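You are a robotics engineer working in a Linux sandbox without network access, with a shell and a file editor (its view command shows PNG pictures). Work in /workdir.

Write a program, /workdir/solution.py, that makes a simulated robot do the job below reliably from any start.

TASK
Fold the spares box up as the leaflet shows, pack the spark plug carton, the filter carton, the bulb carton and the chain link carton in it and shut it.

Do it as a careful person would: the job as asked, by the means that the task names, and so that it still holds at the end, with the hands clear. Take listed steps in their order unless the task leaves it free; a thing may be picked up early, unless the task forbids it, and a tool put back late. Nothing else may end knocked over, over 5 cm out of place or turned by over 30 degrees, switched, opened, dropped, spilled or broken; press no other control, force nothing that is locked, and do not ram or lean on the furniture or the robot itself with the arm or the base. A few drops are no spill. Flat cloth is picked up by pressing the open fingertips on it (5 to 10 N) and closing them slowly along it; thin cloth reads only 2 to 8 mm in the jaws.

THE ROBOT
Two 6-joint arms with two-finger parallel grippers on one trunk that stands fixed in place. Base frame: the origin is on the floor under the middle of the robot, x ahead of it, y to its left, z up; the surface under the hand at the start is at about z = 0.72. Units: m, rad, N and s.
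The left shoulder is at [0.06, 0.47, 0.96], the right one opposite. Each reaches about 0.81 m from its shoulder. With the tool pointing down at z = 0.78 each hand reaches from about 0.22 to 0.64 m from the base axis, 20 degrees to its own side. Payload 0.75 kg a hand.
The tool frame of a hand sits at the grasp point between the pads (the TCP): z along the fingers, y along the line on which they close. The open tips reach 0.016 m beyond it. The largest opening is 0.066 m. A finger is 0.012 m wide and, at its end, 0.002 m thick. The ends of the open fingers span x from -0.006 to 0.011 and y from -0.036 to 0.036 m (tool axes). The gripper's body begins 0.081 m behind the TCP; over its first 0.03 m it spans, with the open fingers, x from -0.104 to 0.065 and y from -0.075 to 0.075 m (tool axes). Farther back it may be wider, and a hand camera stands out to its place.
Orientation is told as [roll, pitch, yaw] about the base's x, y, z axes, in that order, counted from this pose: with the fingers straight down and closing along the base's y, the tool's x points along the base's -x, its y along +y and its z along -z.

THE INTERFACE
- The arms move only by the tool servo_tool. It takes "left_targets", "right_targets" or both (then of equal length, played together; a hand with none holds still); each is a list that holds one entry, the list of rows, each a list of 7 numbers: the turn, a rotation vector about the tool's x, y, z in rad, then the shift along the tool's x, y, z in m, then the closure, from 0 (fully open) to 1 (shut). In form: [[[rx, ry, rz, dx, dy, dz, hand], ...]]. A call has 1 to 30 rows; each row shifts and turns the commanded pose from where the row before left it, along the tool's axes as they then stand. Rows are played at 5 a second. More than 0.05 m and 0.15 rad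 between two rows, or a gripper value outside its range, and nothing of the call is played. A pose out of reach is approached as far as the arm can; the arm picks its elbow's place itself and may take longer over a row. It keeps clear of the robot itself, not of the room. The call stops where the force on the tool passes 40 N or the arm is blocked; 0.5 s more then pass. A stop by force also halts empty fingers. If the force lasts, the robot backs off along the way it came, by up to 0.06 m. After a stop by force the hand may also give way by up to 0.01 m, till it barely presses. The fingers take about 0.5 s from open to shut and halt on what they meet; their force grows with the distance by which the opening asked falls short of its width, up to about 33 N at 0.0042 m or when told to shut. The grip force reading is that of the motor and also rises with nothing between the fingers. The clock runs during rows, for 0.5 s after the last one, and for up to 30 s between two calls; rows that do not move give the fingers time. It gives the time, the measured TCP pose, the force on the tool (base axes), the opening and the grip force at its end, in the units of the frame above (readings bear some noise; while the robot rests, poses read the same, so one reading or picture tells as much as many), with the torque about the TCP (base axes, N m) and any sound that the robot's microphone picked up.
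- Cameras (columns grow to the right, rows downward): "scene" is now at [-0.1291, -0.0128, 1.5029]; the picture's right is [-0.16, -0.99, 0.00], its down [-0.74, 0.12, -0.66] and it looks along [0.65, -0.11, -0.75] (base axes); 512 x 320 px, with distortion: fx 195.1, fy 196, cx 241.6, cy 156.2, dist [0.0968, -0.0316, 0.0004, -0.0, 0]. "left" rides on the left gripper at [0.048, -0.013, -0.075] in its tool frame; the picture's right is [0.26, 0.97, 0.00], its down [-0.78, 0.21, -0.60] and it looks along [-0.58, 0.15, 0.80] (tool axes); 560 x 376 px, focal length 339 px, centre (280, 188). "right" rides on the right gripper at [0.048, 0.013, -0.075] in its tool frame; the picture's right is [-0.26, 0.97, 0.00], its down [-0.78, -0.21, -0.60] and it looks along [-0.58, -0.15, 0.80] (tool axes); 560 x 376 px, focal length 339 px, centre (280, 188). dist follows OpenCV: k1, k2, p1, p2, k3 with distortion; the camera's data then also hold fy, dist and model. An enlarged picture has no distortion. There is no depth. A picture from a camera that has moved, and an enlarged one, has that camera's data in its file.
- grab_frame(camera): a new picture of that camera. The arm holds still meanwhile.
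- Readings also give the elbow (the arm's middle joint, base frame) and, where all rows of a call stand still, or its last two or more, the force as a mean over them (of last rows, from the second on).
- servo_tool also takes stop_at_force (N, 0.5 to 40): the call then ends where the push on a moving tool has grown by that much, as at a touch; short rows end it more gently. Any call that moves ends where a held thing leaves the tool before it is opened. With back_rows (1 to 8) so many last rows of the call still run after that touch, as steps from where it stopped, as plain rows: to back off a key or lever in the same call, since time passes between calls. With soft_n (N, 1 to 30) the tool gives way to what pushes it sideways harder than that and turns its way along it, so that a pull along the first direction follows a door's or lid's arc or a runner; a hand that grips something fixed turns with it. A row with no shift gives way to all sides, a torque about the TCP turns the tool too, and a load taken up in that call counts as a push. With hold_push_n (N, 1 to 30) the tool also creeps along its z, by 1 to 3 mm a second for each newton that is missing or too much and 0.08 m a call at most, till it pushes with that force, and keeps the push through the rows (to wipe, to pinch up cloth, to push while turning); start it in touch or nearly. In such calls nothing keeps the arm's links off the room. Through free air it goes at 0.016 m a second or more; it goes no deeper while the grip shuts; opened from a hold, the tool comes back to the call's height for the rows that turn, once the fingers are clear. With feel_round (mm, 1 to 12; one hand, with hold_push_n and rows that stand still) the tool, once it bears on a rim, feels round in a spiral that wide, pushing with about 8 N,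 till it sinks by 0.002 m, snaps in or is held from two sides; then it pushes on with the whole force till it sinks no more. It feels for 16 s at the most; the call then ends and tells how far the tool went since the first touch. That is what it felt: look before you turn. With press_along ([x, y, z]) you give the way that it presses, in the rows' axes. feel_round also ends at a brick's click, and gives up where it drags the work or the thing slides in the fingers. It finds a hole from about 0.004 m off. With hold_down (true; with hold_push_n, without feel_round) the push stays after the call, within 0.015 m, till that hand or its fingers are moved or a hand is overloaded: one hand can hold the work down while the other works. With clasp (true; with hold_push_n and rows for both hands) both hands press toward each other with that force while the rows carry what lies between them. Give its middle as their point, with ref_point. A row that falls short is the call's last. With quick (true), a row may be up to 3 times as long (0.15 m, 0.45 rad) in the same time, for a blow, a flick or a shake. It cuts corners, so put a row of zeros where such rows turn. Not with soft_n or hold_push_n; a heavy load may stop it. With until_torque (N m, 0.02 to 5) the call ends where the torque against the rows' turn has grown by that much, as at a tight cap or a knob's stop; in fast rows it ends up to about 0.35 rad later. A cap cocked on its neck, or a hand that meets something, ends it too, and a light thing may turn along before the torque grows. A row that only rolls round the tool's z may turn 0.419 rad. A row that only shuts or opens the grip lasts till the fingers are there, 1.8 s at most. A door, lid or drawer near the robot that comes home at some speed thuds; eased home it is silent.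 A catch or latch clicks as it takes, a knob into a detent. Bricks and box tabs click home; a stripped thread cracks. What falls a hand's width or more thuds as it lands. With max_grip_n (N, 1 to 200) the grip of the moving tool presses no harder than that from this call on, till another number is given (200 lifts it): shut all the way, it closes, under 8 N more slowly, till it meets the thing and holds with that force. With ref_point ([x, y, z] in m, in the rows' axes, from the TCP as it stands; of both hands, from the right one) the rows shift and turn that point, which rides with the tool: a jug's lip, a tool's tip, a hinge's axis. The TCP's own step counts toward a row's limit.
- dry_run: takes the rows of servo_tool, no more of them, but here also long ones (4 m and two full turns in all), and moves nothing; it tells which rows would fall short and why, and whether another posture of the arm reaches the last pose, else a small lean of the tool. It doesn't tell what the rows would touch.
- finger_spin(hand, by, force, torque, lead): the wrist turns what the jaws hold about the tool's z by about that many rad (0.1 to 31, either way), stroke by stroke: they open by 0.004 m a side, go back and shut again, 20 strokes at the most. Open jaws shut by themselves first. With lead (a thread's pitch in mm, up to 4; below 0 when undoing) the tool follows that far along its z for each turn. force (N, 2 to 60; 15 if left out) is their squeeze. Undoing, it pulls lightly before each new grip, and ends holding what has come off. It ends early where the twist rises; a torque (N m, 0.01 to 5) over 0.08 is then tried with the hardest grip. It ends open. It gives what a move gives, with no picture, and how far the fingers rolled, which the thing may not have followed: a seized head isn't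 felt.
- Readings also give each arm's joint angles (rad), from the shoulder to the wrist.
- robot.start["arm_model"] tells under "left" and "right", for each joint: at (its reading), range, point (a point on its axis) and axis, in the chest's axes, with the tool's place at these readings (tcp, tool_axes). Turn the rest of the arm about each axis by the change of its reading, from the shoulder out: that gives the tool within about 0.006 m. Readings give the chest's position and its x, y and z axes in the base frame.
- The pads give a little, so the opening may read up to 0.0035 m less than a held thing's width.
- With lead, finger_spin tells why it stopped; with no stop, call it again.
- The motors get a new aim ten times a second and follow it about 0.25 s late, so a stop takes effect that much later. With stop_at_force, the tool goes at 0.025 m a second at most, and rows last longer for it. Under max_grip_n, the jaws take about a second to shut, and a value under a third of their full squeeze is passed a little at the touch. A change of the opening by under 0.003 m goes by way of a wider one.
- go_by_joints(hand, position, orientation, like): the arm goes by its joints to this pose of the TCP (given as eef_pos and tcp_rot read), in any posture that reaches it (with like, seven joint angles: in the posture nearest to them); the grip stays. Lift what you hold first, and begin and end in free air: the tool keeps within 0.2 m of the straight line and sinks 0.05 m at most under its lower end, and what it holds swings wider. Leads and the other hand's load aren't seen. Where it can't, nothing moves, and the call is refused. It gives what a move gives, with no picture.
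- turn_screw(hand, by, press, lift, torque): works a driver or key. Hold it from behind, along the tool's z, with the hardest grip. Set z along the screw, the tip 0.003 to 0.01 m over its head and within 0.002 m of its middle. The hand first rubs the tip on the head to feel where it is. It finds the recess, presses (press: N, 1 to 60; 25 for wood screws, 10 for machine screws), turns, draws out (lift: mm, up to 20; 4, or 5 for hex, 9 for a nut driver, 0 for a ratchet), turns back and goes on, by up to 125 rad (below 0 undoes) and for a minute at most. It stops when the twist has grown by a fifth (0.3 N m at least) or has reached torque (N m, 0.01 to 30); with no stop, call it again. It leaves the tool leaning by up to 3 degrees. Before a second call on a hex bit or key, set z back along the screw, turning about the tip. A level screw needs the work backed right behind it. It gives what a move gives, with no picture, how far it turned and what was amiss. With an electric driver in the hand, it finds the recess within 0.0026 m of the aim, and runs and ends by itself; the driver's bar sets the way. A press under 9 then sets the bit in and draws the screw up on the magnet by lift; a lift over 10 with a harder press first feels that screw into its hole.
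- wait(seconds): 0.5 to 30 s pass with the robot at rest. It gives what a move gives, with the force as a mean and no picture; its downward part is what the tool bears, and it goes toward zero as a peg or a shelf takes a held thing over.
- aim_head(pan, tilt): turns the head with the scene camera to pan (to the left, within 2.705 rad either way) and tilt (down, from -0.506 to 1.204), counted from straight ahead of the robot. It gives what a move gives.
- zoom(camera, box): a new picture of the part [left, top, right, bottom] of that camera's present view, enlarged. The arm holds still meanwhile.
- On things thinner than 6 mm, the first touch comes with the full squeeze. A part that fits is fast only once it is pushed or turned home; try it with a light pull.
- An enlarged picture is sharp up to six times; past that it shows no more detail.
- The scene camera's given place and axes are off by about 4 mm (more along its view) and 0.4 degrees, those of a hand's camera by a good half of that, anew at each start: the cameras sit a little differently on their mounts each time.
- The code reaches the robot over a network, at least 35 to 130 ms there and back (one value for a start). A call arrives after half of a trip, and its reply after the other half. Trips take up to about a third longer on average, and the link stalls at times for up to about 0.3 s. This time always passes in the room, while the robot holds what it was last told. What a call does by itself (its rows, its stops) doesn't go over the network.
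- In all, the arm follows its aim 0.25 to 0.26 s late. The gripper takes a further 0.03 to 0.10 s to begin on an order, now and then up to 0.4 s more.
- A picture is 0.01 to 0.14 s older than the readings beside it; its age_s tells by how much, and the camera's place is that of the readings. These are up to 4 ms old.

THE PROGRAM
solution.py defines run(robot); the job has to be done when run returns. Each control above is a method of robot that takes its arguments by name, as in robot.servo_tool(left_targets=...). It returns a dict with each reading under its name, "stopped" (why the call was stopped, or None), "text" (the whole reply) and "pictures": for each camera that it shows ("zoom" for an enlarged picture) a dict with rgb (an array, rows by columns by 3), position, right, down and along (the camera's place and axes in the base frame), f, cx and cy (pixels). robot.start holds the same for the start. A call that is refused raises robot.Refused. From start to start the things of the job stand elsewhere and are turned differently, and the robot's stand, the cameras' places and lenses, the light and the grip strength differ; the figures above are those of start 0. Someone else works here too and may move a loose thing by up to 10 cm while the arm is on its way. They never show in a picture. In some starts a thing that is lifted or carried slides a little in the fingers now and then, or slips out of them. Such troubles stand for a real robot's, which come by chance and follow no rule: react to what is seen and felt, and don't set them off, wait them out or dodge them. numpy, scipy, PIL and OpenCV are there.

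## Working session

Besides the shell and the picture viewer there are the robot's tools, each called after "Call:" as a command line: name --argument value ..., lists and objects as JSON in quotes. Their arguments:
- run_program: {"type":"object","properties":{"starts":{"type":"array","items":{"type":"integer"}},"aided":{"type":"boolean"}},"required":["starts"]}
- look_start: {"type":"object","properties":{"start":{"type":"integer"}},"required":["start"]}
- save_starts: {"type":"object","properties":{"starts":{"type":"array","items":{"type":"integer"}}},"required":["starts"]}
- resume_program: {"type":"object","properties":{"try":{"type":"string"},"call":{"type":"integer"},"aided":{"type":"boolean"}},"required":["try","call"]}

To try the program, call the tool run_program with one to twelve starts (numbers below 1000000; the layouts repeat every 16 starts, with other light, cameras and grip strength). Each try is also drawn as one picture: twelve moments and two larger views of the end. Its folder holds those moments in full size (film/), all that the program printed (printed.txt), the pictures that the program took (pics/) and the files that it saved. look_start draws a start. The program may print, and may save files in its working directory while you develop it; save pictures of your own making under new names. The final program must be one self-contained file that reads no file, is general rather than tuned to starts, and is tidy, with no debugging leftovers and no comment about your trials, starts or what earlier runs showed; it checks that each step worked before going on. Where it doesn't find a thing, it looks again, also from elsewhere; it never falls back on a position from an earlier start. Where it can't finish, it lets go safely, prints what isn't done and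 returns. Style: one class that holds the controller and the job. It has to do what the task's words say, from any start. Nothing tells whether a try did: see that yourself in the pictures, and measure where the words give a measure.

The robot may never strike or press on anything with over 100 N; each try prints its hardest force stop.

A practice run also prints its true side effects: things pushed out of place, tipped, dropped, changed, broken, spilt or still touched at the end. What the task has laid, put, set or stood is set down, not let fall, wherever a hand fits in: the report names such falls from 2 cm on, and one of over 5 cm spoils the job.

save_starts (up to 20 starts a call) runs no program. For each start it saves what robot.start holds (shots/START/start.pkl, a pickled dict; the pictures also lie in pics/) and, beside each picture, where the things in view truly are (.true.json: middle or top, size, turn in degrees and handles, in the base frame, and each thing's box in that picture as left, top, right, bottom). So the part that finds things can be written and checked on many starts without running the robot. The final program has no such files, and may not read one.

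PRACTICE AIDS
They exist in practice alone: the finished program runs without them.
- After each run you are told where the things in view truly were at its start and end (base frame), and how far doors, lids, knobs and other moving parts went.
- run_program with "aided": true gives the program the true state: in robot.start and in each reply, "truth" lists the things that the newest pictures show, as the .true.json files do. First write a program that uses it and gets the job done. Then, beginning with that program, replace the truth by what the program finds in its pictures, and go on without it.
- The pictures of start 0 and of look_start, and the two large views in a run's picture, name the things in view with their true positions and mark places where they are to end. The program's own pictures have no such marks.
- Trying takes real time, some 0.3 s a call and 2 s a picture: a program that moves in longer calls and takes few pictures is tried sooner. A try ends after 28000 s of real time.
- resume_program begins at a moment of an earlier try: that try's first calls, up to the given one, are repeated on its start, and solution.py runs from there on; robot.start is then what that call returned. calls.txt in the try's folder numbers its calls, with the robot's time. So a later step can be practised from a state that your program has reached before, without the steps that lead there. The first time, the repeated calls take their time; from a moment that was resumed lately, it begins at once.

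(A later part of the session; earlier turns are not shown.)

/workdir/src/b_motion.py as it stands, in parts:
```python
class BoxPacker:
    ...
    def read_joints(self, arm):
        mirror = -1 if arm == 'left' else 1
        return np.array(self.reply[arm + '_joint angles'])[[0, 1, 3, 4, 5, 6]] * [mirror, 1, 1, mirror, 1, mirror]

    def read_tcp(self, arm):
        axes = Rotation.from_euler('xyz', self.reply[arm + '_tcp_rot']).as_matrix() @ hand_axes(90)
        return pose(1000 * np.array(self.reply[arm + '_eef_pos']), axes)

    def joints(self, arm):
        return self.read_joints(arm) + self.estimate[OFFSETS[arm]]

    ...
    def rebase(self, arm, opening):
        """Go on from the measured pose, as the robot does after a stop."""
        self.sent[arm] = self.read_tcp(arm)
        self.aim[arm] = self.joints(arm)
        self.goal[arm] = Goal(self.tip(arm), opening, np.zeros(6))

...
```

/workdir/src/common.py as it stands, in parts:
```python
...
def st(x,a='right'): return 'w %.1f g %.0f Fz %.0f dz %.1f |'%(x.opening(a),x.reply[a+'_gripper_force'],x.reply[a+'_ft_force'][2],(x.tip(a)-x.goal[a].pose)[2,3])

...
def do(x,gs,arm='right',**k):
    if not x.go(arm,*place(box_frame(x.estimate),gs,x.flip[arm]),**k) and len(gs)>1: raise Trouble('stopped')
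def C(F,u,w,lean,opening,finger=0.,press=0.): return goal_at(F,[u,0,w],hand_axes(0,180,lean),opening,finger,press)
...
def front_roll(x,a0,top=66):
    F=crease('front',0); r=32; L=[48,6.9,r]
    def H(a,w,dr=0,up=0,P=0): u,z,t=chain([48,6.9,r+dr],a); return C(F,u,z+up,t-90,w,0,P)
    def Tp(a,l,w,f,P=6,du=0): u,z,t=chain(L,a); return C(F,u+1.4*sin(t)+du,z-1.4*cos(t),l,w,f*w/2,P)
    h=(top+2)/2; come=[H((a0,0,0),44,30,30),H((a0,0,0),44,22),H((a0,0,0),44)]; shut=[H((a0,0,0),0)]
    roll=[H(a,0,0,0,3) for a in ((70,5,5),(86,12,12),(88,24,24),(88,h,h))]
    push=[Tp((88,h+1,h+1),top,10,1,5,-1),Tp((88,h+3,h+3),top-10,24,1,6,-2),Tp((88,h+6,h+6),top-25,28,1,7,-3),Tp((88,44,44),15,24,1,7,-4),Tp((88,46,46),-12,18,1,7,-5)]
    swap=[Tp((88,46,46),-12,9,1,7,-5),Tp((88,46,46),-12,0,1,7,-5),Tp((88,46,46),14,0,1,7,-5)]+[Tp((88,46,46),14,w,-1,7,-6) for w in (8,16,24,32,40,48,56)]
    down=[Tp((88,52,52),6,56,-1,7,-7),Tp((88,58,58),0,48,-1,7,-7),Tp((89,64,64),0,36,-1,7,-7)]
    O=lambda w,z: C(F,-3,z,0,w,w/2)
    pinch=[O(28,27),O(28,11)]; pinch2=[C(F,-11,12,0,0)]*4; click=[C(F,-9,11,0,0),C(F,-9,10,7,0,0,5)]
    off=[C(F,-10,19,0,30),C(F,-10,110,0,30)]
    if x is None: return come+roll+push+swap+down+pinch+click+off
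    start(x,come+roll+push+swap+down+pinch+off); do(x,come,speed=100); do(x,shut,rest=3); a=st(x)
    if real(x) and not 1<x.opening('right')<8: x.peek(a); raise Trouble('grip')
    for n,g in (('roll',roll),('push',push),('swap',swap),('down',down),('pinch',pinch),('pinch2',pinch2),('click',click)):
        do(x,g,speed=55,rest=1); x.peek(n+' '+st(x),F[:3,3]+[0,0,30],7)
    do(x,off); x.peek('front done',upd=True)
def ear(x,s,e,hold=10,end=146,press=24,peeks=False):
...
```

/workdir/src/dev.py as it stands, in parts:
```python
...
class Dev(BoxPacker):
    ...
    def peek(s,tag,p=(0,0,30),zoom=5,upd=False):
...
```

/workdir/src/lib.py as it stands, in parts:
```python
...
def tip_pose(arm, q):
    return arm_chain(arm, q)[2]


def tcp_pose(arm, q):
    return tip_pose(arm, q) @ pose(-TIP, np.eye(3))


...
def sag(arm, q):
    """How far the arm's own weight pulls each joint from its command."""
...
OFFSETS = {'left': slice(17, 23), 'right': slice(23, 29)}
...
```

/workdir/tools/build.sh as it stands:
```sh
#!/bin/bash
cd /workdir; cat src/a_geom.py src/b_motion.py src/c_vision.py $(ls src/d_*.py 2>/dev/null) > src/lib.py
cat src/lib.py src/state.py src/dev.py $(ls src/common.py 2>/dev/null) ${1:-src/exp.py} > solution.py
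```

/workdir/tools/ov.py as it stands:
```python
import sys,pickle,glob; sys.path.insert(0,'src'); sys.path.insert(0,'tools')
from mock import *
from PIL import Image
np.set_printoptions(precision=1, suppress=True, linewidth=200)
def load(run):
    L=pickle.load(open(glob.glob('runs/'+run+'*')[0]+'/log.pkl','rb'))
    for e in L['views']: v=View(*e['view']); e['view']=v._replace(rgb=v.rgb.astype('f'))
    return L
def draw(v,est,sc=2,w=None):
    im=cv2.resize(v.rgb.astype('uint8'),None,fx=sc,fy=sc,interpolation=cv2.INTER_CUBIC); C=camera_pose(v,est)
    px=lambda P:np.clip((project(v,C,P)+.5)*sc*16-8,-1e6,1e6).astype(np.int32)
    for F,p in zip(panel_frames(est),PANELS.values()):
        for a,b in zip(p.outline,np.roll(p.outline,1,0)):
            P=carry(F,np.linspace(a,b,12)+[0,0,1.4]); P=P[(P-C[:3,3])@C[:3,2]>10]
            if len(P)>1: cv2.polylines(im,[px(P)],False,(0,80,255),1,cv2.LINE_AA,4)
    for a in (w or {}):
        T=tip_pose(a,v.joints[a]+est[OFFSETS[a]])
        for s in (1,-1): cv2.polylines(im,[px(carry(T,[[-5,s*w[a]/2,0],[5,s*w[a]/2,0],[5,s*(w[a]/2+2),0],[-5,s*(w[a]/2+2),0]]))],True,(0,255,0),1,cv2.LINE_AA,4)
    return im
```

```bash
cd /workdir; cat > tmp/stops.py <<'E'
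import sys; sys.path.insert(0,'tools')
from ov import *
for f in sorted(glob.glob('runs/*/log.pkl')):
    try: L=pickle.load(open(f,'rb')); C=L['calls']; e=L['est']; C[0]['sent']
    except Exception: continue
    for i,c in enumerate(C):
        if c['r']['stopped'] and len(e)==47:
            print(f[5:16],c['n'],c['r']['stopped'][:90]); a=c['arms'][-1]; o=''
            for d in C[i-1:i+6]:
                r=d['r']; q=np.array(r[a+'_joint angles'])[[0,1,3,4,5,6]]+e[OFFSETS[a]]
                o+=' %s F%.0f tr%d'%((tip_pose(a,q)-d['goal'][a][0])[:3,3].round(),r[a+'_ft_force'][2],d['trend'][a][1])
            print('   ',o)
E
python3 tmp/stops.py; grep -rh -i -m3 "dry\|fall short\|would" runs/01[0-9]*/printed.txt runs/025*/printed.txt | head -8 | cut -c1-600
```

```text
026_start15 52 stopped in row 2 (right hand): the force on the tool passed its limit at 40 N (the reading
     [-2.  3.  1.] F14 tr0 [-1. -4.  0.] F1 tr1
027_start15 79 stopped in row 9 (right hand): the held thing left the tool; the commanded pose is now the
     [ 4. -1.  2.] F6 tr-1 [2. 2. 2.] F1 tr-1
038_start15 248 stopped in row 13 (right hand): the held thing left the tool; the commanded pose is now th
     [ 9. 15. 27.] F32 tr1 [  5.  -5. -15.] F1 tr-1
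039_start15 248 stopped in row 2 (right hand): the force on the tool passed its limit at 54 N (the reading
     [-0. 19. 26.] F36 tr1 [-2. 23. 41.] F2 tr1 [16. 32. 46.] F34 tr1 [16. 20. 32.] F11 tr-1 [11. 10. 17.] F2 tr-1 [ 8.  2. 10.] F-3 tr-1
044_start15 99 stopped in row 4 (right hand): the force on the tool passed its limit at 44 N (the reading
     [-0. -1. -1.] F-2 tr-1 [-1.  4. 19.] F-4 tr1 [5. 3. 4.] F4 tr1 [0. 3. 3.] F6 tr1 [1. 2. 5.] F-1 tr-1 [2. 2. 5.] F-1 tr-1 [5. 2. 9.] F-4 tr-1
046_start15 140 stopped in row 4 (right hand): the held thing left the tool; the commanded pose is now the
     [2. 1. 1.] F6 tr1 [ 3.  1. 10.] F-1 tr1 [ 5. -4.  8.] F3 tr1 [ 6.  1. 14.] F4 tr-1 [ 2.  2. 12.] F-3 tr-1
047_start15 140 stopped in row 4 (right hand): the held thing left the tool; the commanded pose is now the
     [2. 1. 1.] F6 tr1 [ 4. -1. 21.] F-1 tr1 [ 6.  2. 13.] F7 tr1 [ 8.  0. 13.] F3 tr0 [ 7.  5. 14.] F2 tr-1 [ 2.  1. 10.] F-4 tr-1 [ 5.  3. 16.] F2 tr1
right hand would fall short: row 21, 22, 23, 24, 25, 26, 27, 28, 29, 30 (row 21: the arm would meet the robot's body; short by 0.009 m and 0.0 rad; no clear posture reaches the last pose from here)
right hand would fall short: row 4, 5, 6, 7, 8, 9, 10, 11, 12, 13, 14, 15, 16, 17, 18, 19, 20, 21, 22, 23, 24, 25, 26, 27, 28, 29, 30 (row 4: joint 6 at its end (1 is at the shoulder); short by 0.002 m and 0.157 rad; no clear posture reaches the last pose from here)
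right hand would fall short: row 25, 26, 27, 28, 29, 30 (row 25: the arm would meet the robot's body; short by 0.005 m and 0.0 rad; no clear posture reaches the last pose from here)
```

```bash
cd /workdir
python3 - <<'E'
s=open('src/common.py').read()
s=s.replace("('swap',swap),('down',down),('pinch',pinch),('pinch2',pinch2),('click',click)):\n        do(x,g,speed=55,rest=1); x.peek(n+' '+st(x),F[:3,3]+[0,0,30],7)\n    do(x,off)","('swap',swap),('pinch',down+pinch+pinch[-1:]+pinch2),('click',click)):\n        do(x,g,speed=55,rest=1); x.peek(n+' '+st(x),F[:3,3]+[0,0,30],7)\n    do(x,off)")
open('src/common.py','w').write(s)
s=open('src/b_motion.py').read()
s=s.replace("self.sent[arm] = self.read_tcp(arm)\n","self.sent[arm] = tcp_pose(arm, self.read_joints(arm) - sag(arm, self.joints(arm)))\n")
open('src/b_motion.py','w').write(s)
E
bash tools/build.sh; python3 tools/mock.py 15 | tail -3
```

```text
t 35.1 []
left [-0.24, -0.23, 1.98, -0.0, 1.4, -0.24] [-0.24, -0.23, 1.98, -0.0, 1.4, -0.24]
right [0.15, 0.24, 0.95, -0.62, 0.67, -1.06] [1.11, 1.01, 2.03, 1.08, 1.63, 0.82]
```

Call:
resume_program --try "045_start15" --call 128 --aided true

```text
start 15: the program ran to its end; ended at 446 s after 21 calls; force stops 0; side effects: none; picture: runs/048_start15/film.png
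truly, at the start (base frame, m): spares box middle [0.487, -0.185, 0.721], turned 144.0 degrees; spark plug carton middle [0.494, 0.061, 0.731], turned -153.0 degrees; spares box inside top [0.486, -0.187, 0.723], turned 144.0 degrees; filter carton middle [0.563, 0.143, 0.731], turned 45.0 degrees; bulb carton middle [0.716, 0.28, 0.73], turned 124.0 degrees; chain link carton middle [0.64, 0.278, 0.729], turned 122.0 degrees; spares box right side middle [0.398, -0.12, 0.721], turned to 0.0 degrees (shut 90.0, open 0.0); spares box right back ear middle [0.342, -0.197, 0.721], turned to 0.0 degrees (shut 90.0, open 0.0); spares box right front ear middle [0.456, -0.042, 0.721], turned to -0.0 degrees (shut 90.0, open 0.0); spares box right lid wing middle [0.294, -0.279, 0.721], turned to 0.0 degrees (shut 90.0, open 0.0); spares box back wall middle [0.43, -0.263, 0.721], turned to -0.0 degrees (shut 90.0, open 0.0); spares box front wall middle [0.544, -0.108, 0.721], turned to -0.0 degrees (shut 90.0, open 0.0); spares box wall top middle [0.56, -0.086, 0.721], turned to -0.0 degrees (shut 90.0, open 0.0); spares box lid middle [0.376, -0.335, 0.721], turned to -0.0 degrees (shut 90.0, open 0.0); spares box inner wall middle [0.576, -0.065, 0.721], turned to -0.0 degrees (shut 90.0, open 0.0); spares box left side middle [0.576, -0.251, 0.721], turned to 0.0 degrees (shut 90.0, open 0.0)
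truly, at the end (base frame, m): spares box middle [0.417, -0.281, 0.722], turned -156.0 degrees; spark plug carton middle [0.494, 0.061, 0.731], turned -153.0 degrees; spares box inside top [0.417, -0.283, 0.723], turned -156.0 degrees; filter carton middle [0.563, 0.143, 0.731], turned 45.0 degrees; bulb carton middle [0.716, 0.28, 0.73], turned 124.0 degrees; chain link carton middle [0.64, 0.278, 0.729], turned 122.0 degrees; spares box left back ear middle [0.5, -0.32, 0.746], turned to 86.9 degrees (shut 90.0, open 0.0); spares box left lid wing middle [0.586, -0.412, 0.722], turned to 0.3 degrees (shut 90.0, open 0.0); spares box left side middle [0.496, -0.245, 0.746], turned to 88.8 degrees (shut 90.0, open 0.0); spares box back wall middle [0.456, -0.368, 0.722], turned to 0.0 degrees (shut 90.0, open 0.0); spares box lid middle [0.494, -0.451, 0.721], turned to -0.1 degrees (shut 90.0, open 0.0); spares box right back ear middle [0.391, -0.371, 0.746], turned to 84.0 degrees (shut 90.0, open 0.0); spares box wall top middle [0.388, -0.219, 0.77], turned to 78.9 degrees (shut 90.0, open 0.0); spares box lid flap middle [0.529, -0.529, 0.721], turned to 0.1 degrees (shut 90.0, open 0.0); spares box inner wall middle [0.39, -0.222, 0.747], turned to 100.1 degrees (shut 90.0, open 0.0); spares box front wall middle [0.387, -0.216, 0.746], turned to 89.5 degrees (shut 90.0, open 0.0)
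truly, parts that move: spares box right side turns from 90 (shut) to 0 (open) degrees: 0 at the start, 0 to 89 on the way, 88.8 at the end; spares box right back ear turns from 90 (shut) to 0 (open) degrees: 0 at the start, 0 to 85 on the way, 84 at the end; spares box right front ear turns from 90 (shut) to 0 (open) degrees: -0 at the start, -0 to 96.2 on the way, 89.6 at the end; spares box right lid wing turns from 90 (shut) to 0 (open) degrees: 0 at the start, 0 to 0.2 on the way, 0.2 at the end; spares box back wall turns from 90 (shut) to 0 (open) degrees: -0 at the start, -0.1 to 0.1 on the way, 0 at the end; spares box front wall turns from 90 (shut) to 0 (open) degrees: -0 at the start, -0 to 90.5 on the way, 89.5 at the end; spares box wall top turns from 90 (shut) to 0 (open) degrees: -0 at the start, -0 to 90.8 on the way, 78.9 at the end; spares box lid turns from 90 (shut) to 0 (open) degrees: -0 at the start, -0.1 to -0 on the way, -0.1 at the end
# 133 roll w 1.9 g 33 Fz 15 dz -2.6 | moved [0.2 5.4 1. ] tilt 0 fw=84 iw=9 lbe=88 lfe=90 ls=83 rbe=85 rfe=95 rs=81 wt=64
# 135 push w 34.1 g 0 Fz 6 dz 1.8 | moved [0.2 5.4 1. ] tilt 0 fw=90 iw=10 lbe=88 lfe=96 ls=87 rbe=85 rfe=96 rs=87 wt=79
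# 137 swap w 56.4 g 0 Fz -1 dz -0.4 | moved [ 2.1 12.2  1. ] tilt 0 fw=85 iw=9 lbe=87 lfe=90 ls=89 rbe=84 rfe=89 rs=89 wt=91
# 139 pinch w 8.4 g 21 Fz 0 dz 3.4 | moved [3.7 8.2 0. ] tilt 0 fw=90 iw=108 lbe=87 lfe=90 ls=88 rbe=84 rfe=90 rs=88 wt=72
# 141 click w 9.4 g 33 Fz 4 dz 4.7 | moved [2.4 5.5 0. ] tilt 0 fw=90 iw=102 lbe=87 lfe=90 ls=89 rbe=84 rfe=90 rs=89 wt=79
# 143 front done moved [1.5 5.9 0. ] tilt 0 fw=90 iw=100 lbe=87 lfe=90 ls=89 rbe=84 rfe=90 rs=89 wt=79
[ 560.8 -169.   721.8] w 0.0 g 26 Fz 15 dz 8.8 |
[ 642.7 -300.3  722. ] w 0.0 g 26 Fz 13 dz 9.0 |
```

```bash
cd /workdir && ls -la . src tools
```

```text
.:
total 116
drwxr-xr-x 10 agent agent  4096 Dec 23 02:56 .
drwxr-xr-x 22 root  root   4096 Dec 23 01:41 ..
drwxr-xr-x  2 agent agent  4096 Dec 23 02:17 old
drwxr-xr-x  2 agent agent  4096 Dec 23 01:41 pics
drwxr-xr-x 50 agent agent  4096 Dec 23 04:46 runs
drwxr-xr-x 18 agent agent  4096 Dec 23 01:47 shots
-rw-r--r--  1 agent agent 61792 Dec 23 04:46 solution.py
drwxr-xr-x  2 agent agent  4096 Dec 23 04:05 src
drwxr-xr-x  3 agent agent  4096 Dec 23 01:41 start0
drwxr-xr-x  2 agent agent  4096 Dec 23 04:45 tmp
drwxr-xr-x  2 agent agent  4096 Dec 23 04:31 tools

src:
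total 116
drwxr-xr-x  2 agent agent  4096 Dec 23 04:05 .
drwxr-xr-x 10 agent agent  4096 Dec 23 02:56 ..
-rw-r--r--  1 agent agent 11918 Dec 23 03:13 a_geom.py
-rw-r--r--  1 agent agent  7361 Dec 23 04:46 b_motion.py
-rw-r--r--  1 agent agent  8990 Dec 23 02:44 c_vision.py
-rw-r--r--  1 agent agent 21146 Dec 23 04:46 common.py
-rw-r--r--  1 agent agent  3297 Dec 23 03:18 dev.py
-rw-r--r--  1 agent agent   275 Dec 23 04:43 exp.py
-rw-r--r--  1 agent agent  2778 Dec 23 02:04 kin.py
-rw-r--r--  1 agent agent 28269 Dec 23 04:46 lib.py
-rw-r--r--  1 agent agent  8805 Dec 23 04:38 state.py

tools:
total 104
drwxr-xr-x  2 agent agent 4096 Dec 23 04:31 .
drwxr-xr-x 10 agent agent 4096 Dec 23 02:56 ..
-rwxr-xr-x  1 agent agent  219 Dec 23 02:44 build.sh
-rw-r--r--  1 agent agent 5088 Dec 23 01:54 cal1.py
-rw-r--r--  1 agent agent 2371 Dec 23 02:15 cal2.py
-rw-r--r--  1 agent agent  668 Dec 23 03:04 calls.py
-rw-r--r--  1 agent agent  206 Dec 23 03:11 end.py
-rw-r--r--  1 agent agent  800 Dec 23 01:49 geom.py
-rw-r--r--  1 agent agent 1473 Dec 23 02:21 ident.py
-rw-r--r--  1 agent agent  879 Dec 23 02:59 keep.py
-rw-r--r--  1 agent agent 1629 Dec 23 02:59 keepfit.py
-rwxr-xr-x  1 agent agent  325 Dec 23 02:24 last.sh
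-rw-r--r--  1 agent agent 1267 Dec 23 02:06 maps.py
-rw-r--r--  1 agent agent 3013 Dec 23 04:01 mock.py
-rw-r--r--  1 agent agent  748 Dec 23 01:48 mont.py
-rw-r--r--  1 agent agent  863 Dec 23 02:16 ortho.py
-rw-r--r--  1 agent agent 1115 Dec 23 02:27 ov.py
-rw-r--r--  1 agent agent 1534 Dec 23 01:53 rect.py
-rw-r--r--  1 agent agent 1173 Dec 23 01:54 rectg.py
-rw-r--r--  1 agent agent  246 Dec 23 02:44 resume.py
-rw-r--r--  1 agent agent  954 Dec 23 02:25 show.py
-rw-r--r--  1 agent agent  669 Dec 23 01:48 starts.py
-rw-r--r--  1 agent agent  895 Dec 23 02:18 t_find.py
-rw-r--r--  1 agent agent  486 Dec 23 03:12 top.py
-rw-r--r--  1 agent agent 1717 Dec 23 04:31 where.py
```

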